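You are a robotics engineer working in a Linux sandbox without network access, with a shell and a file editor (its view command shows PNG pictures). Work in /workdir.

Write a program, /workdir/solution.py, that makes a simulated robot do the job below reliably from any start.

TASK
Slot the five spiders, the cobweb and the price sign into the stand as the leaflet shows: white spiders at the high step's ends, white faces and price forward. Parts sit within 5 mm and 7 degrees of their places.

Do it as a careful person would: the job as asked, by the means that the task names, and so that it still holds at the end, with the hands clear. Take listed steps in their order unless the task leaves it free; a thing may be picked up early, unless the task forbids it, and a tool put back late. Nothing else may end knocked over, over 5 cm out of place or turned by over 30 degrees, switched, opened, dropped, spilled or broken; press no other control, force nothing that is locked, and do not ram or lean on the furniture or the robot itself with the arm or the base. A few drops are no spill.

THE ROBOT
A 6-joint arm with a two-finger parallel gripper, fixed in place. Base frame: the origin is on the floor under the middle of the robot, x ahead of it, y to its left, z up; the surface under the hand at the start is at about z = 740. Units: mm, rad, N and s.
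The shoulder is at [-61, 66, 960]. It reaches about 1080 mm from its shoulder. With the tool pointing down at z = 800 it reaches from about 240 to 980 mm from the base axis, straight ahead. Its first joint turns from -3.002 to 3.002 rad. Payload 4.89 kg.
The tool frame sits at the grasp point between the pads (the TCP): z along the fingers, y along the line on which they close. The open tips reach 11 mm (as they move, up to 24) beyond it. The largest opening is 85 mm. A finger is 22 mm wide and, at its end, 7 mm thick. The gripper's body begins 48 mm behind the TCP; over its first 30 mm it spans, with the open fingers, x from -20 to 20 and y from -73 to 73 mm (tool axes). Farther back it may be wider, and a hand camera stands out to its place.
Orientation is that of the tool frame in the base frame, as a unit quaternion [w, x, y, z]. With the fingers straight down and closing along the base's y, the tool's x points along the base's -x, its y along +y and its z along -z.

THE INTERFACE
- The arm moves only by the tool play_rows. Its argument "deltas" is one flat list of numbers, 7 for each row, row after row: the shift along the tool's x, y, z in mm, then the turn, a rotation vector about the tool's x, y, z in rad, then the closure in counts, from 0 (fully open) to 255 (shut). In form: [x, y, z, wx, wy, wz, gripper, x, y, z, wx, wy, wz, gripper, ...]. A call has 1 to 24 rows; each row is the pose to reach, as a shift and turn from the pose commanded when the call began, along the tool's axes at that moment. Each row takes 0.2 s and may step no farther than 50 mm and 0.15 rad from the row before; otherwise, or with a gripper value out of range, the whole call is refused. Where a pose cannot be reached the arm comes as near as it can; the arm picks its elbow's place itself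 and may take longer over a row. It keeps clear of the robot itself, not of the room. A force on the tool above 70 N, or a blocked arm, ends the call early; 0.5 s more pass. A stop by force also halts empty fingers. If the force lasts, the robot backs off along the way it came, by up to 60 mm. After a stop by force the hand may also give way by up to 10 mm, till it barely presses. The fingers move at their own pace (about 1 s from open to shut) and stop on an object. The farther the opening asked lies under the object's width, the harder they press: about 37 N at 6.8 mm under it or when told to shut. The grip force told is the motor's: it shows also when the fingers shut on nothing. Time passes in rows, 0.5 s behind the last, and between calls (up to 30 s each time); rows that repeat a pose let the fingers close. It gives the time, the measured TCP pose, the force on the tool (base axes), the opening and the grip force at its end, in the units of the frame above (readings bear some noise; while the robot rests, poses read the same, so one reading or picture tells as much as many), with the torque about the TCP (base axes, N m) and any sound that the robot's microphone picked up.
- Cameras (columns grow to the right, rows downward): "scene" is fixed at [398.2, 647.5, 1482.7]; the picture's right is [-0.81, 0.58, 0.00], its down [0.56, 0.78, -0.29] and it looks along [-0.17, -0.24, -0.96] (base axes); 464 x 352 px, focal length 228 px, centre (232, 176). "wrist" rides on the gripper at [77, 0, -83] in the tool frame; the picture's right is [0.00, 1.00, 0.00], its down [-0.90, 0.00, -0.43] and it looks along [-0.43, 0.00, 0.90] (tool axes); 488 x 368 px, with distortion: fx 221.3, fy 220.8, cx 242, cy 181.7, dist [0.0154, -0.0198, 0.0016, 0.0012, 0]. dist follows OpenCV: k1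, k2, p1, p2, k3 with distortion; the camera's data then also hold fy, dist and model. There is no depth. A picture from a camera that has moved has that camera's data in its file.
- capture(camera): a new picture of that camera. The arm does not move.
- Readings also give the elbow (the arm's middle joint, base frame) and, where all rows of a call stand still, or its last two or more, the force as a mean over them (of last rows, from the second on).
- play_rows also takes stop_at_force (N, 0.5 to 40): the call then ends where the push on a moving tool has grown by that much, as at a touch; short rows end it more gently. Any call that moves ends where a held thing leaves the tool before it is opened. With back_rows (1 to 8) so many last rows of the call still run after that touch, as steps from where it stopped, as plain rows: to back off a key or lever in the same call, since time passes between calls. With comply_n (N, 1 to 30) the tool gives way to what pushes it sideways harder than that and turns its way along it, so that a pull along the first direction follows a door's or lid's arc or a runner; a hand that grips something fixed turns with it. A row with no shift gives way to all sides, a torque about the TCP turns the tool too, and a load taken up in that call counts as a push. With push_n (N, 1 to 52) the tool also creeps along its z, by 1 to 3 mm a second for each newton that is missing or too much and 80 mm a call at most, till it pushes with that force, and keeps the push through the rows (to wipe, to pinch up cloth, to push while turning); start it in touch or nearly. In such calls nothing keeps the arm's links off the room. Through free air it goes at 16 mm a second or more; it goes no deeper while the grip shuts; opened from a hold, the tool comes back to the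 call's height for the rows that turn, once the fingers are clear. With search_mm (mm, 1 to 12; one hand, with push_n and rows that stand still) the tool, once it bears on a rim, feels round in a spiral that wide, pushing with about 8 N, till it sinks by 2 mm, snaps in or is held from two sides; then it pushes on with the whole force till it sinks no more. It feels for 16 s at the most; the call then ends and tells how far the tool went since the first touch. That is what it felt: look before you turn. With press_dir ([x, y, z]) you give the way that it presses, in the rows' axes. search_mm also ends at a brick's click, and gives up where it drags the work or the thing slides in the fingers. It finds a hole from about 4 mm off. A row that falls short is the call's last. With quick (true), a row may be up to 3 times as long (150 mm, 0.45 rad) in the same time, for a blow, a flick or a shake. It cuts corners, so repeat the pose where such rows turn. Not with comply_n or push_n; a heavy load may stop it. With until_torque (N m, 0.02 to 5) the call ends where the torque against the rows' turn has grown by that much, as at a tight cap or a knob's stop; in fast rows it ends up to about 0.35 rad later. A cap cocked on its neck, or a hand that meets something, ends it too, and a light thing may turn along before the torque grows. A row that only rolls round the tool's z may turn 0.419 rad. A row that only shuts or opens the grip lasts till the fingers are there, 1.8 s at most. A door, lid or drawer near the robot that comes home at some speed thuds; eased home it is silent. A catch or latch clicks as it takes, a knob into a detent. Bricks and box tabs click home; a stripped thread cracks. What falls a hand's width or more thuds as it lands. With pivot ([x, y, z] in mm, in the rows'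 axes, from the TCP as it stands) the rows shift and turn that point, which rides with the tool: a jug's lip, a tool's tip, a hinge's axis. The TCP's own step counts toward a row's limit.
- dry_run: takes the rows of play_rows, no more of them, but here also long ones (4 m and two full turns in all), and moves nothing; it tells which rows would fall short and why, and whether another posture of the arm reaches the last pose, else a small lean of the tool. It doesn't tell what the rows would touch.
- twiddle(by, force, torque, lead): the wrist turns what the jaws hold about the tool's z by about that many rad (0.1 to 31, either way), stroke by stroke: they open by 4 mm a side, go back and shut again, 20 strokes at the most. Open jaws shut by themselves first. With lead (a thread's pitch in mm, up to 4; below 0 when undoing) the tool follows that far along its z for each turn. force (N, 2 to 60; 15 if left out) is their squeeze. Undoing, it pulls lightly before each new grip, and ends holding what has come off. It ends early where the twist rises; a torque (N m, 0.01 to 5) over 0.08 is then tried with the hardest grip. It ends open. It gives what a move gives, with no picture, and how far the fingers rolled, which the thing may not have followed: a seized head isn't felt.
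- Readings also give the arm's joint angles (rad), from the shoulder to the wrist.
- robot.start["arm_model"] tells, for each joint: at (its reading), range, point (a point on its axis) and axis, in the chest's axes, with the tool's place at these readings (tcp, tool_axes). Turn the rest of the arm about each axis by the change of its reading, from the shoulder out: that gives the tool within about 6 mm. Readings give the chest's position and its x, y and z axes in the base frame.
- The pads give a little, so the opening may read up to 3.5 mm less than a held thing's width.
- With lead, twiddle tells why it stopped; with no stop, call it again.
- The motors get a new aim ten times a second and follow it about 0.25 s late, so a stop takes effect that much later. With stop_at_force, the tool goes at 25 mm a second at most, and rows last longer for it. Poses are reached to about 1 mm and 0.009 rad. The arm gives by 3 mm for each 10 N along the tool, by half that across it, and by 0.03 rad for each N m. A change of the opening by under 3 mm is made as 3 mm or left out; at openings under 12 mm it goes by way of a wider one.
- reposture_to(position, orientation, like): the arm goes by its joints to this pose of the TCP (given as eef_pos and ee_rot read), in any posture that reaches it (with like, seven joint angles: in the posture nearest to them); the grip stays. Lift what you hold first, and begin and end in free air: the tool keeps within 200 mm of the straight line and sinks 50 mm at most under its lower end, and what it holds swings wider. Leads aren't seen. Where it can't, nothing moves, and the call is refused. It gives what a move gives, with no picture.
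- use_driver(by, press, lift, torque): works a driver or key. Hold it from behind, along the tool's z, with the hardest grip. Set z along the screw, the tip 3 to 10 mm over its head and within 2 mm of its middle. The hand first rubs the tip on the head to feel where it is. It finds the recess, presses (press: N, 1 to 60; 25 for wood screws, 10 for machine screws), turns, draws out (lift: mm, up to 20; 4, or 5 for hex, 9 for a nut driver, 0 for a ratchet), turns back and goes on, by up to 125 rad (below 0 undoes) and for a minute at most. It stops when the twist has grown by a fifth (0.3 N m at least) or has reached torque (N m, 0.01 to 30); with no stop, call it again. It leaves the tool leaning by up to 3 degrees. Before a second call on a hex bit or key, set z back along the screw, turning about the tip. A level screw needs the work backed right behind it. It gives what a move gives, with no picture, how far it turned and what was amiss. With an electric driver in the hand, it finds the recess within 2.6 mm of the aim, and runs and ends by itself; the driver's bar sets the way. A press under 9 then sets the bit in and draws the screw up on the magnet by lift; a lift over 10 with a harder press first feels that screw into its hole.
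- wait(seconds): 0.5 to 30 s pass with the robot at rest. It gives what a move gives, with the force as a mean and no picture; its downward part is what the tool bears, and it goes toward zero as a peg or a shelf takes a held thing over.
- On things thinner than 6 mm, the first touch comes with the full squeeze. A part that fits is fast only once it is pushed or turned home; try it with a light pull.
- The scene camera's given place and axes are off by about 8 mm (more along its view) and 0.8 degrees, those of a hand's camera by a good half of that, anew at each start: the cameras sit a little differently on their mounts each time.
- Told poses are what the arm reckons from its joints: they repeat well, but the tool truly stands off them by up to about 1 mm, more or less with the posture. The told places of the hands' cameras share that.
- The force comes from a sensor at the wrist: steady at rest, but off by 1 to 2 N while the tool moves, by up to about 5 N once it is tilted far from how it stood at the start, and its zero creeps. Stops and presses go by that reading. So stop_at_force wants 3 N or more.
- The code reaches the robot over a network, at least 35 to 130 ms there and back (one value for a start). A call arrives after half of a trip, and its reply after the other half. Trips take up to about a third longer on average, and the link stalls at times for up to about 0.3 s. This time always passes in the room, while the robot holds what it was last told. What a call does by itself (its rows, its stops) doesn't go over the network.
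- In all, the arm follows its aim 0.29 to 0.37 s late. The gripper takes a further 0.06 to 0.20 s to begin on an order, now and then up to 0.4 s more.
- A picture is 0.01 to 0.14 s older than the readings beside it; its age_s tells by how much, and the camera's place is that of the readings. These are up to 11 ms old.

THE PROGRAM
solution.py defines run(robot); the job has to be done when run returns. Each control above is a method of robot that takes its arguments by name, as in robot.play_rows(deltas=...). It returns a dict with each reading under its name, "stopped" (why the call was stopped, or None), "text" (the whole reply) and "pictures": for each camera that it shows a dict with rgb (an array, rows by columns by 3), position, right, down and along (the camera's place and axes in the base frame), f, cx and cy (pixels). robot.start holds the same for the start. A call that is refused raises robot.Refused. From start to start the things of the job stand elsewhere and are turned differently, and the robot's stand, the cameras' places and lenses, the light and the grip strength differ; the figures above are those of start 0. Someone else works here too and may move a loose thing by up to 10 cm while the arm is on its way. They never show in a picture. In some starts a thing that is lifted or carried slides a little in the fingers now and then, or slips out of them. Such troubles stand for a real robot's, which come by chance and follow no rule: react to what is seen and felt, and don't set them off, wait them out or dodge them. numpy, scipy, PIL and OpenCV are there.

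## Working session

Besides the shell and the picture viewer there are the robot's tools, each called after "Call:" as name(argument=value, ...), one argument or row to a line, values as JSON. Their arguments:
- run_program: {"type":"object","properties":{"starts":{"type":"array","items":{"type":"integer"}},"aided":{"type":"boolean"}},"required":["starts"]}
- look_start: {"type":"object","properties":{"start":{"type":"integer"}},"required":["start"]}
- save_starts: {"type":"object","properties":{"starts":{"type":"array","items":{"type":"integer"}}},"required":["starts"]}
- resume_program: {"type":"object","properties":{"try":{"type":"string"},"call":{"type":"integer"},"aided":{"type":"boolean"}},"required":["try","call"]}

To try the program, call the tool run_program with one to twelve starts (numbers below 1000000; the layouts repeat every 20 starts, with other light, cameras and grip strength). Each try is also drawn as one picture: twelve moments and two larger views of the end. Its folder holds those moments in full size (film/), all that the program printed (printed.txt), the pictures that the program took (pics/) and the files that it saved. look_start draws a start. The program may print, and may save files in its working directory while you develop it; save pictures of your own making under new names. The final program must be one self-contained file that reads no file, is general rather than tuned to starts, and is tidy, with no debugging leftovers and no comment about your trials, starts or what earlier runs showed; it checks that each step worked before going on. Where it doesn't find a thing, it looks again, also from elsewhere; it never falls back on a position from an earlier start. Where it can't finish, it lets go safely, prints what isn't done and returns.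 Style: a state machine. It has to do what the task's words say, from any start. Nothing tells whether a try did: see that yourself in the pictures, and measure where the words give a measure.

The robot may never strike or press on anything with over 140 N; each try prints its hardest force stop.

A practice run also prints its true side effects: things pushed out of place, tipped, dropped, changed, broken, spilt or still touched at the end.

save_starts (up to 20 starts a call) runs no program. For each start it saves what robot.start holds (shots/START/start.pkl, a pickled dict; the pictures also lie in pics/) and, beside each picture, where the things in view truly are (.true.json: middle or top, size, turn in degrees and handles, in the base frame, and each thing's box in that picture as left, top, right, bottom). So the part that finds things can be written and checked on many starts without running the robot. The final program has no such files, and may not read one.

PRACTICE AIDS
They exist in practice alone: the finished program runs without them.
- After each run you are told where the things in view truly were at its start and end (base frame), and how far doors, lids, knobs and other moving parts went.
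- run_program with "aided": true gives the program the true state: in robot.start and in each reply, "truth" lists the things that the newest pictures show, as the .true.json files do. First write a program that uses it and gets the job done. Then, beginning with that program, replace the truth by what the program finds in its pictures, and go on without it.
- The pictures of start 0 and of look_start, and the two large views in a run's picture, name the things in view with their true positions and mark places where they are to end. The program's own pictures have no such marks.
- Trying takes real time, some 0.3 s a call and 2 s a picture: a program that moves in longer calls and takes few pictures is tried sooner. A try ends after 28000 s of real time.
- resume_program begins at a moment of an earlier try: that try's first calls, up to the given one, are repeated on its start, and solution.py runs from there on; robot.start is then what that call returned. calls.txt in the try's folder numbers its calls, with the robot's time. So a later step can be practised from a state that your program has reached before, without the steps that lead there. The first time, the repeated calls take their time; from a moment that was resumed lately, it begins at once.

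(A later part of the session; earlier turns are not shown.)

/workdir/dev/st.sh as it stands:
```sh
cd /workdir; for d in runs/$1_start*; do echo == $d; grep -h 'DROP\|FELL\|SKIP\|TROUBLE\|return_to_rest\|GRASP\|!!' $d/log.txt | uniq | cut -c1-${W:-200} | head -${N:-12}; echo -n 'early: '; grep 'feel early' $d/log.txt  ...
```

```bash
cd /workdir; N=8 W=150 sh dev/st.sh 034; grep -n '' runs/034_start34/log.txt | grep -v 'dry\|cand' | sed -n 42,85p | cut -c1-190
```

```text
== runs/034_start22
early: -0 0 0 0 0 -0 -0 0 0 0 0 -0 
 pull: -0.7 -0.3 -0.4 -0.9 0.0 -0.1 -0.7 picks 7 pecks 8 placed 7 checks 7 noroute 0
== runs/034_start28
early: -0 0 -0 -0 -0 7 0 13 0 0 -0 0 -0 0 0 
 pull: -1.1 -0.1 -0.6 -1.2 -0.9 -0.8 -1.7 -3.9 -1.8 -2.0 -3.2 -1.8 -1.8 -3.3 -0.9 picks 7 pecks 10 placed 7 checks 7 noroute 0
== runs/034_start29
> return_to_rest 1 t 266.8 call 150
DROP price sign check 676.0 moved [-137.97  208.96  131.93]
  FELL 0.94 (array([284.58, 378.18, 779.53]), array([90.  ,  0.01])) [] from [445.73 123.62 754.08]
TROUBLE survey too many tries to find the cut-outs
early: -0 -0 -0 0 0 0 0 -0 0 0 -0 -0 0 -0 0 
 pull: -0.6 -0.8 -0.3 -0.7 -0.5 -1.4 -1.3 -1.4 -3.6 -1.3 -1.1 picks 7 pecks 16 placed 7 checks 12 noroute 3
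== runs/034_start30
> return_to_rest 1 t 264.4 call 156
DROP brown spider regrip 284.1 moved [ 160.2  -300.62   51.  ]
  FELL 0.35 (array([498.82, 156.42, 812.14]), array([82.15,  9.07])) [] from [396.11 519.21 753.16]
  FELL 0.4 (array([ 726.96, -135.75,  763.56]), array([ 76.83, 153.62])) [] from [396.11 519.21 753.16]
  FELL 0.37 (array([469.8 , 505.69, 792.61]), array([43.41, 46.63])) [] from [396.11 519.21 753.16]
  FELL 0.29 (array([341.06,  73.41, 746.41]), array([49.79, 69.76])) [] from [396.11 519.21 753.16]
  FELL 0.3 (array([793.89, 223.05, 780.2 ]), array([59.24, 30.84])) [] from [396.11 519.21 753.16]
  FELL 0.3 (array([330.4 , 123.66, 746.03]), array([16.47, 76.75])) [] from [396.11 519.21 753.16]
early: -0 -0 -0 -0 -0 -0 73 -0 -0 3 -0 -0 0 3 -0 -0 0 3 0 -0 -0 3 -0 0 0 3 -0 
 pull: -0.5 -0.9 -1.2 picks 4 pecks 41 placed 1 checks 1 noroute 0
== runs/034_start32
> return_to_rest 1 t 292.1 call 152
early: -0 0 0 -0 0 -0 -0 0 -0 -0 0 0 -0 -0 0 
 pull: -1.1 -1.6 -0.9 -1.3 -0.8 -1.8 -1.5 -1.1 -0.4 -0.5 -0.6 picks 7 pecks 19 placed 7 checks 7 noroute 0
== runs/034_start33
early: 0 0 -0 0 0 0 -0 0 0 0 0 0 
 pull: -0.8 -0.2 -0.8 -0.9 -0.8 -0.5 -0.7 picks 7 pecks 8 placed 7 checks 7 noroute 0
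== runs/034_start34
> return_to_rest 1 t 225.6 call 143
DROP brown spider check 314.2 moved [-109.8   184.75  198.92]
  FELL 0.75 (array([367.43, 354.35, 848.87]), array([93.62, 18.13])) [] from [518.95 167.83 753.73]
  FELL 0.39 (array([473.98, 158.82, 757.15]), array([ 52.34, 118.24])) [] from [518.95 167.83 753.73]
  FELL 0.37 (array([480.72, 142.37, 767.16]), array([ 52.76, 115.45])) [] from [518.95 167.83 753.73]
  FELL 0.37 (array([495.96, 535.51, 775.05]), array([56.43, 34.17])) [] from [518.95 167.83 753.73]
  FELL 0.33 (array([338.57, 360.76, 835.05]), array([ 74.7 , 151.59])) [] from [518.95 167.83 753.73]
  FELL 0.38 (array([713.81, 356.49, 757.85]), array([38.13, 56.5 ])) [] from [518.95 167.83 753.73]
early: 0 0 -0 0 0 -0 0 
 pull: -0.7 -1.6 -1.0 picks 2 pecks 11 placed 2 checks 7 noroute 0
== runs/034_start35
> return_to_rest 1 t 241.5 call 140
DROP brown spider regrip 263.1 moved [-342.94  227.43   51.  ]
  FELL 0.94 (array([325.46, 467.33, 805.56]), array([ 0.62, 90.44])) [([325.0, 467.0, 806.0], -7.0, 0)] from [635.59 226.23 753.54]
  FELL 0.98 (array([418.4 , 317.94, 740.53]), array([ 0.1 , 89.92])) [([418.0, 317.0, 741.0], 12.0, 0)] from [635.59 226.23 753.54]
early: -0 -0 0 -0 -0 0 0 -0 0 -0 0 5 0 -0 
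 pull: -0.5 -1.4 -0.5 -1.3 -0.8 -1.0 -1.1 -0.3 picks 7 pecks 15 placed 6 checks 8 noroute 0
== runs/034_start36
early: -0 0 0 -0 -0 0 -0 0 -0 0 -0 0 
 pull: -1.3 -0.7 -0.6 -1.0 -0.5 -0.4 -0.5 picks 7 pecks 7 placed 7 checks 9 noroute 1
== runs/034_start37
early: -0 0 0 0 -0 0 -0 -0 0 -0 -0 0 
 pull: -0.3 -0.2 -0.9 0.1 -1.2 -1.0 -1.0 picks 7 pecks 8 placed 7 checks 7 noroute 0
== runs/034_start38
DROP white spider carry 298.3 moved [ 0.15 -0.67 92.8 ]
DROP brown spider carry 476.4 moved [-104.17   77.57  164.  ]
  FELL 0.97 (array([447.53, 373.06, 751.06]), array([13.34, 77.83])) [([449.0, 373.0, 753.0], 37.0, 13)] from [556.65 253.24 753.23]
  FELL 0.98 (array([235.44, 550.68, 739.73]), array([ 0.08, 89.97])) [([236.0, 551.0, 741.0], 68.0, 0)] from [556.65 253.24 753.23]
TROUBLE stand_up there is nowhere to stand the brown spider
  FELL 0.98 (array([236.41, 551.3 , 739.62]), array([ 0.09, 89.95])) [([237.0, 551.0, 741.0], 67.0, 0)] from [556.65 253.24 753.23]
TROUBLE stand_up there is nowhere to stand the brown spider
  FELL 0.98 (array([236.67, 550.84, 739.53]), array([ 0.21, 89.81])) [([237.0, 551.0, 741.0], 67.0, 0)] from [556.65 253.24 753.23]
early: 3 -0 0 -0 0 -0 -0 0 0 -0 0 4 2 -0 -0 
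 pull: -1.4 -1.1 -0.7 -1.1 -0.9 -1.0 -1.1 -1.0 -1.1 picks 8 pecks 42 placed 6 checks 7 noroute 0
== runs/034_start39
DROP brown spider regrip 181.3 moved [-316.64  265.33   51.  ]
  FELL 0.94 (array([305.36, 370.86, 760.23]), array([ 0.31, 90.28])) [([306.0, 371.0, 761.0], 18.0, 180)] from [574.23 175.98 752.95]
TROUBLE stand_up too many tries to stand the cut-out up
  FELL 0.97 (array([330.71, 274.82, 739.46]), array([ 0.07, 89.97])) [([331.0, 274.0, 741.0], 53.0, 180)] from [574.23 175.98 752.95]
DROP price sign check 1204.2 moved [-163.74  206.57  132.62]
  FELL 0.94 (array([345.26, 386.78, 779.04]), array([90.33,  0.61])) [] from [531.55 134.62 752.95]
DROP price sign stand_up 1306.9 moved [-186.63  241.77  116.45]
  FELL 0.81 (array([351.75, 396.42, 822.65]), array([ 5.87, 95.74])) [([352.0, 394.0, 821.0], -8.0, 0)] from [531.55 134.62 752.95]
early: 0 -0 0 0 -0 -0 0 -0 -0 -0 
 pull: -0.8 -0.3 -0.3 -0.6 -0.6 -0.5 -0.3 picks 7 pecks 66 placed 6 checks 12 noroute 1
42:  sight 0.94 [ 0.07 -0.08 -0.   -0.2  -0.    0.23] T [-0.5 -1.  -0.2] yaw 0.0 tilt 90 h 99.0
43:> grasp 1 t 134.3 call 76
44:  hold 2.8 30.3 [-0.   -1.04  0.   -0.04  0.   -0.13] [ 0.39 -0.67  0.6 ]
45:> draw_out 1 t 143.7 call 80
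46:  pull -1.6 -0.01
47:> draw_out 1 t 149.0 call 84
48:  pull -1.0 -0.03
49:> carry 1 t 151.8 call 86
50:  [v014]
51:  stand [0.13 0.06 0.   0.   0.   0.  ] [1, 6, 5, 3]
52:> feel 1 t 163.2 call 92
53:  [v015]
54:  feel early 0.3 band 0.67 tips [ 0.19  0.   23.77] T [ 0.2 -0.4 -0.2] yaw -0.1 tilt 90 h 99.0
55:> regrip 1 t 171.8 call 96
56:  hold 2.8 29.9 [-0.    0.21  0.    0.11  0.   -0.26] [-1.02 -0.14  2.7 ]
57:> feel_again 1 t 178.6 call 100
58:  [v016]
59:  feel early -0.12 band None tips [34.72  0.   30.51] T [22.7  0.3  1.7] yaw -0.2 tilt 90 h 144.0
60:> feel 1 t 184.6 call 105
61:  [v017]
62:  feel early 0.24 band None tips [34.72  0.   30.76] T [23.   0.2  1.9] yaw -0.2 tilt 90 h 144.0
63:> insert 1 t 187.7 call 108
64:  peck [0. 0.] [-0.04  0.86  0.1 ] [-0.12  0.16  0.7 ]
65:  peck [ 0.2 -0.4] [0.12 0.48 0.1 ] [ 0.26 -0.18  1.2 ]
66:  peck [ 0.  -0.8] [-0.11 -1.14 -0.07] [-0.74 -0.18  1.  ]
67:  peck [-1.4  0.2] [-1.51  0.05  0.12] [0.14 0.48 0.4 ]
68:  peck [1.6 0. ] [ 1.15 -0.17 -0.03] [-0.14  0.52  0.9 ]
69:  peck [1.8 0.8] [ 1.89  0.38 -0.02] [-0.16 -0.12  1.1 ]
70:  peck [-0.8 -0.6] [-0.98 -1.13 -0.12] [-0.36  0.48  1.2 ]
71:  peck [-1.6  1. ] [-1.34  1.08 -0.24] [ 0.12 -0.16  0.9 ]
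72:> return_to_rest 1 t 225.6 call 143
73:> regrip 1 t 231.1 call 146
74:  hold 3.1 29.5 [ 0.    0.23  0.   -0.   -0.    0.02] [ 0.72  0.04 -0.2 ]
75:> feel_again 1 t 237.7 call 150
76:  [v018]
77:  feel early 0.0 band 15.88 tips [-0.68  0.   37.77] T [15.2 -0.4  1.8] yaw 0.6 tilt 90 h 131.0
78:> regrip 1 t 240.5 call 153
79:  hold 2.8 30.1 [ 0.   -0.58  0.    0.3  -0.    0.03] [-1.52 -0.63 -0.3 ]
80:> feel_again 1 t 247.1 call 157
81:  [v019]
82:  feel early -0.01 band None tips [35.43  0.   30.29] T [-14.7   0.1  -0.4] yaw -0.1 tilt 90 h 99.0
83:> feel 1 t 254.4 call 162
84:  [v020]
85:  feel early 0.24 band None tips [35.43  0.   30.53] T [-14.8  -0.4  -0.3] yaw 0.3 tilt 90 h 99.0
```

```bash
cd /workdir; grep -h '  pull' runs/034_start*/log.txt | awk '{printf "%s/%s ", $2, $3}'; echo; grep -A14 'check 6' runs/034_start29/log.txt | grep -v dry | cut -c1-150 | head -30; grep -A14 'check 6' runs/034_start39/log.txt | grep -v dry| cut -c1-150 | head -20; grep -h 'seated 6' runs/03[24]*/log.txt | cut -c1-140
```

```text
-0.7/-0.03 -0.3/-0.02 -0.4/-0.01 -0.9/0.0 0.0/-0.01 -0.1/0.0 -0.7/-0.02 -1.1/-0.01 -0.1/-0.02 -0.6/-0.02 -1.2/-0.01 -0.9/0.0 -0.8/-0.01 -1.7/-0.04 -3.9/0.08 -1.8/-0.04 -2.0/-0.04 -3.2/0.08 -1.8/-0.02 -1.8/-0.03 -3.3/0.07 -0.9/-0.03 -0.6/0.0 -0.8/0.0 -0.3/-0.01 -0.7/-0.03 -0.5/0.01 -1.4/-0.02 -1.3/-0.03 -1.4/-0.02 -3.6/0.11 -1.3/-0.02 -1.1/-0.03 -0.5/-0.02 -0.9/-0.04 -1.2/-0.02 -1.1/-0.02 -1.6/-0.01 -0.9/-0.01 -1.3/-0.02 -0.8/-0.03 -1.8/-0.03 -1.5/-0.03 -1.1/-0.03 -0.4/-0.01 -0.5/-0.04 -0.6/-0.03 -0.8/-0.02 -0.2/-0.03 -0.8/-0.02 -0.9/-0.02 -0.8/-0.02 -0.5/-0.01 -0.7/-0.02 -0.7/-0.01 -1.6/-0.01 -1.0/-0.03 -0.5/0.0 -1.4/0.0 -0.5/0.0 -1.3/-0.02 -0.8/-0.01 -1.0/-0.01 -1.1/-0.02 -0.3/-0.02 -1.3/-0.02 -0.7/-0.02 -0.6/-0.02 -1.0/-0.02 -0.5/-0.02 -0.4/-0.01 -0.5/-0.02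 -0.3/-0.01 -0.2/-0.03 -0.9/-0.04 0.1/-0.02 -1.2/-0.02 -1.0/-0.02 -1.0/-0.02 -1.4/-0.03 -1.1/-0.01 -0.7/-0.01 -1.1/-0.02 -0.9/-0.01 -1.0/0.0 -1.1/-0.01 -1.0/-0.03 -1.1/-0.02 -0.8/-0.03 -0.3/-0.03 -0.3/-0.02 -0.6/-0.03 -0.6/-0.02 -0.5/-0.01 -0.3/-0.02 
> check 6 t 650.1 call 442
  [v047]
  seated 6 0.92 [-0.43  0.    5.    0.35  1.48 -0.01] True T [ 0.4  0.5 -1.3] yaw 0.3 tilt 90 h 57.0
  [v048]
  seated 6 0.93 [ 0.9  -0.02  4.11  1.13 -0.03 -0.  ] True T [ 0.4  0.5 -1.3] yaw 0.3 tilt 90 h 57.0
  [v049]
  seated 6 0.94 [ 0.47 -0.02  4.76  1.03  0.18 -0.  ] True T [ 0.4  0.5 -1.3] yaw 0.3 tilt 90 h 57.0
  [v050]
  seated 6 0.95 [-0.08 -0.    4.62  0.55 -0.36  0.  ] True T [ 0.4  0.5 -1.3] yaw 0.3 tilt 90 h 57.0
  [v051]
  seated 6 0.93 [-0.86  0.    5.27  0.36 -0.88  0.  ] True T [ 0.4  0.5 -1.3] yaw 0.3 tilt 90 h 57.0
  [v052]
  seated 6 0.94 [-0.07 -0.01  5.11  0.73  0.89 -0.01] True T [ 0.4  0.5 -1.3] yaw 0.3 tilt 90 h 57.0
DROP price sign check 676.0 moved [-137.97  208.96  131.93]
> search 6 t 676.0 call 466
  [v053]
  parts []
  [v054]
  [v055]
  [v056]
    cand 0.56 0.69 [288.59 382.04 765.22] 52.0
    cand 0.56 0.69 [288.69 382.21 764.53] 52.0
    cand 0.55 0.94 [284.58 378.18 784.03] 90.0
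  FELL 0.94 (array([284.58, 378.18, 779.53]), array([90.  ,  0.01])) [] from [445.73 123.62 754.08]
> size_up 6 t 704.4 call 483
  [v057]
  [v058]
  [v059]
> check 6 t 1169.1 call 693
  [v062]
  seated 6 0.93 [-1.05  0.02  5.45 -0.02 -0.96  0.  ] True T [-0.  -0.4 -0.2] yaw -0.6 tilt 90 h 57.0
  [v063]
  seated 6 0.93 [ 0.67 -0.02  4.96  1.46 -0.18  0.  ] True T [-0.  -0.4 -0.2] yaw -0.6 tilt 90 h 57.0
  [v064]
  seated 6 0.94 [ 0.6  -0.02  5.4   1.3  -0.02 -0.  ] True T [-0.  -0.4 -0.2] yaw -0.6 tilt 90 h 57.0
  [v065]
  seated 6 0.94 [ 0.27  0.    4.14  0.4  -0.74  0.  ] True T [-0.  -0.4 -0.2] yaw -0.6 tilt 90 h 57.0
  [v066]
  seated 6 0.92 [-0.91 -0.01  5.55  0.83 -0.65  0.  ] True T [-0.  -0.4 -0.2] yaw -0.6 tilt 90 h 57.0
  [v067]
  seated 6 0.94 [ 0.44 -0.02  5.82  1.12  0.36 -0.  ] True T [-0.  -0.4 -0.2] yaw -0.6 tilt 90 h 57.0
DROP price sign check 1204.2 moved [-163.74  206.57  132.62]
> search 6 t 1204.2 call 718
  seated 6 0.95 [-0.21  0.01  3.12 -0.59 -1.74  0.  ] True 
  seated 6 0.94 [-0.16  0.01  2.83 -0.65  1.58 -0.  ] True 
  seated 6 0.93 [-0.41  0.01  1.86 -0.25 -1.75  0.01] True 
  seated 6 0.93 [-0.02  0.01  2.84 -0.19 -1.11  0.  ] True 
  seated 6 0.93 [-0.25  0.01  2.88 -0.05  0.99 -0.  ] True T [ 0.7  0.9 -0.5] yaw 0.2 tilt 90 h 57.0
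  seated 6 0.94 [-0.07  0.01  1.62 -0.83 -0.8   0.  ] True T [-0.5 -1.5 -1. ] yaw 0.2 tilt 90 h 57.0
  seated 6 0.92 [-0.43  0.    5.    0.35  1.48 -0.01] True T [ 0.4  0.5 -1.3] yaw 0.3 tilt 90 h 57.0
  seated 6 0.93 [ 0.9  -0.02  4.11  1.13 -0.03 -0.  ] True T [ 0.4  0.5 -1.3] yaw 0.3 tilt 90 h 57.0
  seated 6 0.94 [ 0.47 -0.02  4.76  1.03  0.18 -0.  ] True T [ 0.4  0.5 -1.3] yaw 0.3 tilt 90 h 57.0
  seated 6 0.95 [-0.08 -0.    4.62  0.55 -0.36  0.  ] True T [ 0.4  0.5 -1.3] yaw 0.3 tilt 90 h 57.0
  seated 6 0.93 [-0.86  0.    5.27  0.36 -0.88  0.  ] True T [ 0.4  0.5 -1.3] yaw 0.3 tilt 90 h 57.0
  seated 6 0.94 [-0.07 -0.01  5.11  0.73  0.89 -0.01] True T [ 0.4  0.5 -1.3] yaw 0.3 tilt 90 h 57.0
  seated 6 0.94 [-0.03  0.01  2.48 -0.39  1.   -0.  ] True T [ 0.  -0.3 -0.8] yaw -0.3 tilt 90 h 57.0
  seated 6 0.93 [-0.38  0.01  2.48 -0.16  1.35 -0.  ] True T [-0.1  0.2 -0.3] yaw 0.4 tilt 90 h 57.0
  seated 6 0.94 [-0.05  0.    4.66  0.19 -1.62  0.  ] True T [-0.4 -0.6 -0.7] yaw 0.3 tilt 90 h 57.0
  seated 6 0.94 [ 0.49 -0.01  3.46  1.11  0.22  0.  ] True T [-0.4 -0.6 -0.7] yaw 0.3 tilt 90 h 57.0
  seated 6 0.94 [-0.92  0.01  4.75  0.14 -0.7   0.  ] True T [-0.7  0.2 -0.4] yaw -0.5 tilt 90 h 57.0
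  seated 6 0.92 [ 0.89 -0.01  4.6   1.12  0.27 -0.  ] True T [-0.7  0.2 -0.4] yaw -0.5 tilt 90 h 57.0
  seated 6 0.93 [-0.24  0.01  2.93 -0.33 -0.11  0.  ] True T [-0.7  0.2 -0.4] yaw -0.5 tilt 90 h 57.0
  seated 6 0.93 [-0.85  0.    2.62  0.11 -0.46  0.  ] True T [ 0.2  0.3 -0.7] yaw -0.2 tilt 90 h 57.0
  seated 6 0.95 [ 0.67  0.01  2.6  -1.24 -1.59  0.  ] True T [ 1.2 -0.2 -0.4] yaw 0.6 tilt 90 h 57.0
  seated 6 0.93 [-1.05  0.02  5.45 -0.02 -0.96  0.  ] True T [-0.  -0.4 -0.2] yaw -0.6 tilt 90 h 57.0
  seated 6 0.93 [ 0.67 -0.02  4.96  1.46 -0.18  0.  ] True T [-0.  -0.4 -0.2] yaw -0.6 tilt 90 h 57.0
  seated 6 0.94 [ 0.6  -0.02  5.4   1.3  -0.02 -0.  ] True T [-0.  -0.4 -0.2] yaw -0.6 tilt 90 h 57.0
  seated 6 0.94 [ 0.27  0.    4.14  0.4  -0.74  0.  ] True T [-0.  -0.4 -0.2] yaw -0.6 tilt 90 h 57.0
  seated 6 0.92 [-0.91 -0.01  5.55  0.83 -0.65  0.  ] True T [-0.  -0.4 -0.2] yaw -0.6 tilt 90 h 57.0
  seated 6 0.94 [ 0.44 -0.02  5.82  1.12  0.36 -0.  ] True T [-0.  -0.4 -0.2] yaw -0.6 tilt 90 h 57.0
```

```bash
cd /workdir; grep -n '' runs/034_start38/log.txt | grep -v 'cand\|\[v0' | awk '/DROP brown/{p=1} p' | cut -c1-175 | awk '{k=$2} k=="peck"{n++; next} k=="dry"{d++; if(d>2) next} k!="dry"{d=0} {if(n){print "   (pecks " n ")"; n=0}; print}' | head -90
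```

```text
165:DROP brown spider carry 476.4 moved [-104.17   77.57  164.  ]
166:> search 4 t 476.4 call 270
168:  parts [('pri', array([509., 218.]), -54, 0.92), ('bro', array([653., 325.]), -53, 0.89)]
173:  FELL 0.97 (array([447.53, 373.06, 751.06]), array([13.34, 77.83])) [([449.0, 373.0, 753.0], 37.0, 13)] from [556.65 253.24 753.23]
174:> size_up 4 t 505.2 call 287
178:  close 0.98 [-0.1  -0.63 -0.04  0.25  0.    0.05] tilt [13.59 77.58] middle [447.64 372.87 751.89]
179:> pinch 4 t 541.5 call 300
180:  rooms [ 0.  0. 18.  0. 19.  0.  0. 20. -7. 21. 10.]
181:  holders [(-2, True), (0, False), (0, False), (0, False), (0, False), (0, False), (0, False), (-2, True), (0, False), (0, False), (0, False), (0, False), (0, False), (0, 
182:  holders [(-18, True), (-16, False), (-16, False), (-16, False), (-16, False), (-16, False), (-16, False), (-18, True), (-17, False), (-16, False), (-16, False), (-16, Fa
183:  holders []
184:  holders []
185:  holders []
186:  holders [(17, True), (19, False), (19, False), (19, False), (19, False), (0, False), (5, False), (0, True), (10, False), (18, False), (10, False), (10, False), (0, False
187:  holders [(32, True), (38, False), (38, False), (38, False), (38, False), (0, False), (13, False), (0, True), (10, False), (38, False), (13, False), (14, False), (0, Fals
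188:  holders [(-2, True), (0, False), (0, False), (0, False), (0, False), (0, False), (0, False), (-2, True), (0, False), (0, False), (0, False), (0, False), (0, False), (0, 
189:  holders [(36, True), (56, False), (56, False), (56, False), (56, False), (3, False), (18, False), (0, True), (10, False), (56, False), (28, False), (28, False), (0, Fals
190:  holders [(-18, True), (-16, False), (-16, False), (-16, False), (-16, False), (-16, False), (-16, False), (-18, True), (-17, False), (-16, False), (-16, False), (-16, Fa
191:  holders [(20, True), (38, False), (38, False), (38, False), (38, False), (0, False), (0, False), (0, True), (-17, False), (10, False), (10, False), (10, False), (0, Fals
192:  holders []
193:  holders []
194:  holders []
195:  holders []
196:  holders []
197:  lays [20, 20, 20, 20]
198:  down False [ 0.24 -0.63  0.17 -0.1  -0.11 -0.07] [90. 53.  0.] [ 1.  -0.1  3.3]
199:  pinched 67.2 24.4 [ 1.1 -0.3  3.1]
201:> lay_down 4 t 563.5 call 325
202:  holders [(17, True), (19, False), (19, False), (19, False), (19, False), (0, False), (5, False), (0, True), (10, False), (18, False), (10, False), (10, False), (0, False
203:  holders [(32, True), (38, False), (38, False), (38, False), (38, False), (0, False), (13, False), (0, True), (10, False), (38, False), (13, False), (14, False), (0, Fals
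204:  holders [(-2, True), (0, False), (0, False), (0, False), (0, False), (0, False), (0, False), (-2, True), (0, False), (0, False), (0, False), (0, False), (0, False), (0, 
205:  holders [(36, True), (56, False), (56, False), (56, False), (56, False), (3, False), (18, False), (0, True), (10, False), (56, False), (28, False), (28, False), (0, Fals
206:  holders [(-18, True), (-16, False), (-16, False), (-16, False), (-16, False), (-16, False), (-16, False), (-18, True), (-17, False), (-16, False), (-16, False), (-16, Fa
207:  holders [(20, True), (38, False), (38, False), (38, False), (38, False), (0, False), (0, False), (0, True), (-17, False), (10, False), (10, False), (10, False), (0, Fals
208:  holders []
209:  holders []
210:  holders []
211:  holders []
212:  holders []
213:  lays [21, 21, 21, 21]
215:  propped [ 0.21  0.95 -0.08 -0.21 -0.12 -0.04] [1.4 0.6 1.2] T [-1.7 -0.3 -0.9] yaw 0.6 tilt 0 h 3.0
216:> search 4 t 593.6 call 344
221:  FELL 0.98 (array([235.44, 550.68, 739.73]), array([ 0.08, 89.97])) [([236.0, 551.0, 741.0], 68.0, 0)] from [556.65 253.24 753.23]
222:> size_up 4 t 617.1 call 357
226:  close 0.98 [ 0.27 -0.62  0.1   0.01  0.04  0.07] tilt [ 0.03 89.97] middle [235.46 550.99 740.36]
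227:> pinch 4 t 649.8 call 370
228:  rooms [15. 10. 19.  1. 21. 11.  0.  0.  0. 18. 24.]
229:  holders [(17, True), (19, False), (19, False), (19, False), (19, False), (0, False), (5, False), (0, True), (10, False), (18, False), (10, False), (10, False), (0, False
230:  down True [-0.1  -0.54 -0.05  0.4  -0.13  0.03] [90. 45.  0.] [2.3 1.1 1.1]
231:  pinched 66.8 24.5 [1.6 0.8 0. ]
233:> stand_up 4 t 667.5 call 382
234:  holders [(15, True), (17, False), (17, False), (17, False), (17, False), (0, False), (4, False), (0, True), (10, False), (16, False), (10, False), (10, False), (0, False
236:  in hand True 0.72 [-0.53 -4.65  0.55 -6.28  0.    0.01] T [ 0.7 -2.1 -1.1] yaw -0.3 tilt 90 h 98.0 66.8
   (pecks 8)
245:> stand_up 4 t 718.5 call 420
246:  holders [(0, True), (2, False), (2, False), (2, False), (2, False), (0, False), (0, False), (0, True), (2, False), (2, False), (2, False), (2, False), (0, False), (0, Fa
247:TROUBLE stand_up there is nowhere to stand the brown spider
248:> back_off 4 t 718.5 call 420
249:> lay_down 4 t 720.2 call 421
250:  holders [(17, True), (19, False), (19, False), (19, False), (19, False), (0, False), (5, False), (0, True), (10, False), (18, False), (10, False), (10, False), (0, False
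251:  holders [(32, True), (38, False), (38, False), (38, False), (38, False), (0, False), (13, False), (0, True), (10, False), (38, False), (13, False), (14, False), (0, Fals
252:  holders [(-2, True), (0, False), (0, False), (0, False), (0, False), (0, False), (0, False), (-2, True), (0, False), (0, False), (0, False), (0, False), (0, False), (0, 
253:  holders [(36, True), (56, False), (56, False), (56, False), (56, False), (3, False), (18, False), (0, True), (10, False), (56, False), (28, False), (28, False), (0, Fals
254:  holders [(-18, True), (-16, False), (-16, False), (-16, False), (-16, False), (-16, False), (-16, False), (-18, True), (-17, False), (-16, False), (-16, False), (-16, Fa
255:  holders [(20, True), (38, False), (38, False), (38, False), (38, False), (0, False), (0, False), (0, True), (-17, False), (10, False), (10, False), (10, False), (0, Fals
256:  holders []
257:  holders []
258:  holders []
259:  holders []
260:  holders []
261:  lays [21, 21, 21, 21]
263:  propped [0.19 1.6  0.42 0.12 0.32 0.  ] [1.9 1.  1.7] T [ 0.9 -1.3 -1.9] yaw -0.4 tilt 7 h 15.0
264:> search 4 t 749.3 call 440
269:  FELL 0.98 (array([236.41, 551.3 , 739.62]), array([ 0.09, 89.95])) [([237.0, 551.0, 741.0], 67.0, 0)] from [556.65 253.24 753.23]
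270:> size_up 4 t 773.5 call 453
274:  close 0.98 [-0.06 -0.52  0.    0.12  0.04  0.08] tilt [ 0.17 89.83] middle [236.4  551.28 740.24]
275:> pinch 4 t 809.8 call 466
276:  rooms [15. 10. 19.  1. 21. 12.  0.  0.  0. 17. 24.]
277:  holders [(17, True), (19, False), (19, False), (19, False), (19, False), (0, False), (5, False), (0, True), (10, False), (18, False), (10, False), (10, False), (0, False
278:  down True [-0.07 -1.07 -0.24  0.15  0.28 -0.01] [90. 45.  0.] [1.3 1.1 1.5]
279:  pinched 66.8 24.1 [1.1 0.4 3.5]
281:> stand_up 4 t 827.3 call 478
282:  holders [(17, True), (19, False), (19, False), (19, False), (19, False), (0, False), (4, False), (0, True), (10, False), (17, False), (10, False), (10, False), (0, False
284:  in hand True 0.72 [ 0.12 -4.77  0.16 -6.44  0.17  0.  ] T [ 0.2 -1.9 -0.9] yaw 0.3 tilt 90 h 100.0 66.8
   (pecks 8)
293:> stand_up 4 t 882.8 call 521
294:  holders [(2, True), (4, False), (4, False), (4, False), (4, False), (0, False), (0, False), (0, True), (4, False), (4, False), (4, False), (4, False), (0, False), (0, Fa
295:TROUBLE stand_up there is nowhere to stand the brown spider
296:> back_off 4 t 882.8 call 521
297:> lay_down 4 t 884.5 call 522
```

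```bash
cd /workdir; for f in runs/0{2[5-9],3[0-4]}*/log.txt; do awk -v f=$f '/pinched/{first=1} /in hand/{print substr(f,6,12), (first?"first":"again"), $0; first=0} /push/{if(st) print "        ", $0} /> stand_up/{st=1} /> (check|choose|back_off)/{st=0}' $f; done | cut -c1-150 | awk '/push/{if ($0 ~ /-(7|8|9|10|11)\.[0-9]* *\] \[/) print; next} {print}'
```

```text
025_start1/l first   in hand True 0.81 [ 0.31 -0.51  1.65 -1.97 -0.53 -0.29] T [ 0.3 -0.5 -1.7] yaw 179.9 tilt 90 h 99.0 66.9
           push [ 0.15  0.31 -9.01] [-0.17  0.26  2.3 ]
027_start1/l first   in hand True 0.78 [-1.22 -0.41  0.38 -2.15  0.08  1.04] T [ 0.7 -1.6 -0.5] yaw -0.4 tilt 90 h 99.0 66.9
027_start1/l again   in hand True 0.77 [-0.79 -0.44 -0.03 -0.58  0.71 -2.42] T [ 0.5 -1.7 -0.8] yaw 2.2 tilt 92 h 98.0 66.9
027_start1/l again   in hand True 0.77 [ 0.09 -0.45 -0.14 -0.25 -0.07 -0.35] T [ 0.7 -1.9 -0.4] yaw 2.1 tilt 93 h 99.0 66.9
027_start1/l again   in hand True 0.77 [-0.25  1.08 -0.06  0.45  0.14  0.31] T [ 1.2 -2.  -0.8] yaw 2.1 tilt 94 h 98.0 66.9
027_start1/l again   in hand True 0.76 [-0.3  -0.63 -0.28  0.21  0.39 -1.6 ] T [ 1.  -1.7 -0.6] yaw 3.3 tilt 95 h 98.0 66.9
027_start1/l again   in hand True 0.76 [ 0.25  2.69  0.65  2.48 -0.31  1.95] T [ 0.6 -2.1 -0.9] yaw 1.8 tilt 99 h 99.0 66.9
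027_start1/l again   in hand True 0.77 [-0.22  0.3  -0.14  0.84  0.17 -0.29] T [ 0.3 -2.1  0. ] yaw 2.2 tilt 95 h 99.0 66.9
027_start1/l again   in hand True 0.77 [ 0.82  2.31  0.79  2.06 -0.61  1.58] T [-0.  -3.1 -1. ] yaw -0.0 tilt 99 h 97.0 66.9
027_start1/l again   in hand True 0.75 [-0.79  2.15 -0.33  2.42  0.46  0.27] T [ 0.9 -2.5  0.1] yaw 0.6 tilt 97 h 99.0 66.9
           push [ -0.45   0.36 -10.08] [-0.26 -0.17  0.6 ]
027_start1/l first   in hand True 0.76 [0.25 8.28 1.76 6.73 0.82 0.74] T [-0.1 -2.2 -0.8] yaw 179.6 tilt 79 h 98.0 67.1
           push [-0.07  0.35 -9.84] [0.43 0.55 1.1 ]
027_start1/l first   in hand True 0.76 [-1.11 -0.67  0.4  -0.66 -0.04  0.23] T [ 0.4  0.2 -0.4] yaw -0.2 tilt 90 h 100.0 66.9
030_start5/l first   in hand True 0.84 [ 0.36 -1.44 -0.79 -1.93 -0.04  0.  ] T [ 0.7  0.2 -1. ] yaw -0.3 tilt 90 h 99.0 66.7
           push [-0.17 -5.2  -9.72] [-0.19  0.25  1.3 ]
030_start5/l first   in hand True 0.8 [ 0.36  0.05 -0.25  0.06 -0.28 -0.  ] T [-0.4  0.6 -0.7] yaw -0.5 tilt 91 h 99.0 66.7
           push [  0.19  -1.77 -10.2 ] [ 0.36 -0.    1.  ]
030_start5/l first   in hand True 0.89 [-0.33  0.37  0.45  0.5   0.51  0.  ] T [-0.1  0.2 -1.5] yaw -0.2 tilt 90 h 100.0 66.7
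           push [-0.18 -0.27 -9.33] [ 0.22 -0.39  0.6 ]
030_start5/l first   in hand True 0.74 [ 0.8  -4.97  0.71 -6.69 -0.56 -0.04] T [-105.5   56.1   12. ] yaw -0.6 tilt 88 h 99.0 66.7
030_start9/l first   in hand False 0.78 [-0.86 -3.26  0.17 -4.38  0.36  0.01] T [ 0.6 -0.6 -1. ] yaw 0.4 tilt 90 h 99.0 66.7
           push [ 0.31 -4.85 -8.02] [0.39 0.32 0.9 ]
031_start9/l first   in hand False 0.76 [-1.16 -2.78  0.19 -3.74  0.67  0.01] T [ 0.1 -0.  -0.2] yaw -0.5 tilt 90 h 100.0 66.7
031_start9/l again   in hand False 0.76 [-0.01 -0.1   0.28 -0.13  0.12  0.  ] T [ 0.6  0.2 -0.1] yaw -0.5 tilt 94 h 99.0 66.7
           push [-0.28 -2.92 -8.41] [0.71 0.71 1.2 ]
034_start29/ first   in hand False 0.85 [ -1.43  -9.53  -5.39 -15.42   0.06   0.1 ] T [ 1.  -3.8  1.5] yaw 0.3 tilt 57 h 50.0 58.0
           push [  0.64  -0.52 -11.13] [-0.22  0.2   0.1 ]
034_start35/ first   in hand True 0.82 [ 0.41 -0.26 -0.86 -0.34  0.18  0.  ] T [-0.9 -0.2 -1. ] yaw -0.4 tilt 90 h 99.0 66.8
           push [-0.04  0.04 -9.89] [ 1.6  -0.64  1.1 ]
034_start38/ first   in hand True 0.72 [-0.53 -4.65  0.55 -6.28  0.    0.01] T [ 0.7 -2.1 -1.1] yaw -0.3 tilt 90 h 98.0 66.8
034_start38/ first   in hand True 0.72 [ 0.12 -4.77  0.16 -6.44  0.17  0.  ] T [ 0.2 -1.9 -0.9] yaw 0.3 tilt 90 h 100.0 66.8
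034_start38/ first   in hand True 0.72 [-1.18 -4.87  1.08 -6.57  0.49  0.02] T [ 0.1 -1.9 -0.8] yaw 0.5 tilt 90 h 99.0 66.8
034_start38/ first   in hand True 0.72 [-0.43 -4.63  1.2  -6.24 -0.43 -0.01] T [ 0.1 -2.7 -1.2] yaw 179.9 tilt 90 h 99.0 66.8
           push [ 0.69 -4.79 -9.23] [0.78 0.22 1.2 ]
034_start39/ first   in hand True 0.81 [-0.39 -1.77  0.83 -2.37 -0.11 -0.  ] T [ 0.6 -1.4 -0.9] yaw -179.9 tilt 90 h 98.0 66.9
034_start39/ again   in hand True 0.81 [-0.19 -0.8   0.27 -1.08 -0.08  0.  ] T [ 0.  -0.8 -0.6] yaw -180.0 tilt 88 h 99.0 66.9
034_start39/ again   in hand True 0.81 [ 0.13  0.15 -0.03  0.2   0.03 -0.  ] T [ 0.3 -1.2 -0.9] yaw -180.0 tilt 87 h 98.0 66.9
034_start39/ again   in hand True 0.81 [ 0.16 -0.46  0.03 -0.62 -0.01  0.  ] T [ 0.1 -1.7 -0.8] yaw -179.9 tilt 88 h 99.0 66.9
034_start39/ again   in hand True 0.81 [ 0.24 -0.27  0.11 -0.36 -0.25 -0.  ] T [ 0.2 -0.8 -1.1] yaw 179.8 tilt 87 h 100.0 66.9
034_start39/ again   in hand True 0.81 [ 0.2   0.82 -0.34  1.09  0.   -0.  ] T [ 0.5 -0.7 -0.9] yaw 179.9 tilt 86 h 98.0 66.9
034_start39/ first   in hand True 0.81 [ 0.28 -1.05  0.54 -1.41 -0.21 -0.  ] T [ 0.8 -1.  -1.3] yaw -179.9 tilt 90 h 99.0 66.9
           push [-0.38 -0.8  -9.06] [0.56 0.37 1.3 ]
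```

```bash
cd /workdir; grep -v 'cand\|\[v0\|dry' runs/034_start39/log.txt | awk '/DROP brown/{p=1} p' | cut -c1-150 | grep -v holders | sed -n 5,42p
```

```text
> size_up 1 t 220.8 call 112
  close 0.96 [-0.18  0.38 -0.38  0.58  0.01 -0.14] tilt [ 0.29 89.71] middle [305.41 371.27 760.34]
> pinch 1 t 258.8 call 125
  rooms [11. 10. 12.  8. 13. 13.  0.  0.  0.  7.  7.]
  down False [-0.   -0.39 -0.28 -0.12  0.08  0.09] [90. 45.  0.] [-1.  -0.4  2.9]
  pinched 66.9 36.3 [-1.  -0.3  3.8]
> stand_up 1 t 285.9 call 138
  in hand True 0.81 [-0.39 -1.77  0.83 -2.37 -0.11 -0.  ] T [ 0.6 -1.4 -0.9] yaw -179.9 tilt 90 h 98.0 66.9
  peck [0. 0.] [0.5  0.2  0.34] [-0.22 -0.63  0.4 ]
  peck [ 0.  -1.6] [ 0.05 -1.53  0.31] [-0.33  0.26  0.4 ]
  peck [0.  2.2] [0.42 2.5  0.94] [-0.07 -0.21 -0.1 ]
  peck [-0.6  0.8] [-0.77  1.14  1.05] [0.14 0.52 1.2 ]
  peck [ 0.  -3.2] [-0.11 -2.95  0.77] [-0.21  0.88  0.9 ]
  peck [-1.  -0.4] [-0.46 -0.77 -0.93] [ 0.69  0.09 -0.3 ]
  peck [0.  4.2] [0.27 3.6  1.14] [-0.07  0.6   0.8 ]
  peck [-0.  -4.6] [ 0.35 -4.65  1.08] [0.73 0.6  0.6 ]
> stand_up 1 t 346.6 call 177
  in hand True 0.81 [-0.19 -0.8   0.27 -1.08 -0.08  0.  ] T [ 0.  -0.8 -0.6] yaw -180.0 tilt 88 h 99.0 66.9
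  peck [0. 0.] [-0.03 -0.91  0.16] [-0.48 -0.16  0.  ]
  peck [-0.   1.2] [0.55 1.59 1.47] [0.16 0.32 0.6 ]
  peck [-0.  -2.6] [ 0.02 -2.17  0.41] [-0.06  0.5   0.5 ]
  peck [-0.2  0.8] [0.02 0.87 1.01] [-0.01  0.1   1.1 ]
  peck [-0.   3.4] [0.05 3.19 1.18] [ 0.11 -0.09  0.9 ]
  peck [ 0.  -3.8] [-0.7  -3.66  1.26] [ 0.21 -0.07  0.4 ]
  peck [-1.   1.6] [-0.46  1.51  1.02] [0.09 0.11 1.  ]
  peck [ 1.2 -0.2] [ 1.65 -0.78  1.26] [0.29 0.14 0.8 ]
> stand_up 1 t 398.4 call 216
  in hand True 0.81 [ 0.13  0.15 -0.03  0.2   0.03 -0.  ] T [ 0.3 -1.2 -0.9] yaw -180.0 tilt 87 h 98.0 66.9
  peck [0. 0.] [-0.78  0.48  1.11] [0.1  0.01 1.  ]
  peck [ 0.2 -1.2] [ 0.07 -1.62 -0.41] [-0.21  0.07  0.4 ]
  peck [0.2 2.2] [1.01 2.19 1.17] [ 0.21 -0.07  1.  ]
  peck [0.8 0.4] [0.6  0.73 1.13] [-0.19 -0.12  0.4 ]
  peck [-0.4  2.6] [-0.9   1.91  1.23] [0.36 0.35 1.  ]
  peck [ 0.  -3.2] [ 0.06 -3.54  1.29] [0.1  0.01 0.7 ]
  peck [0.  3.8] [0.14 4.36 1.42] [-0.4  -0.05  0.9 ]
  peck [ 0.8 -0.8] [ 0.52 -0.98  0.02] [-0.69 -0.89  0.3 ]
> stand_up 1 t 454.4 call 259
  in hand True 0.81 [ 0.16 -0.46  0.03 -0.62 -0.01  0.  ] T [ 0.1 -1.7 -0.8] yaw -179.9 tilt 88 h 99.0 66.9
```

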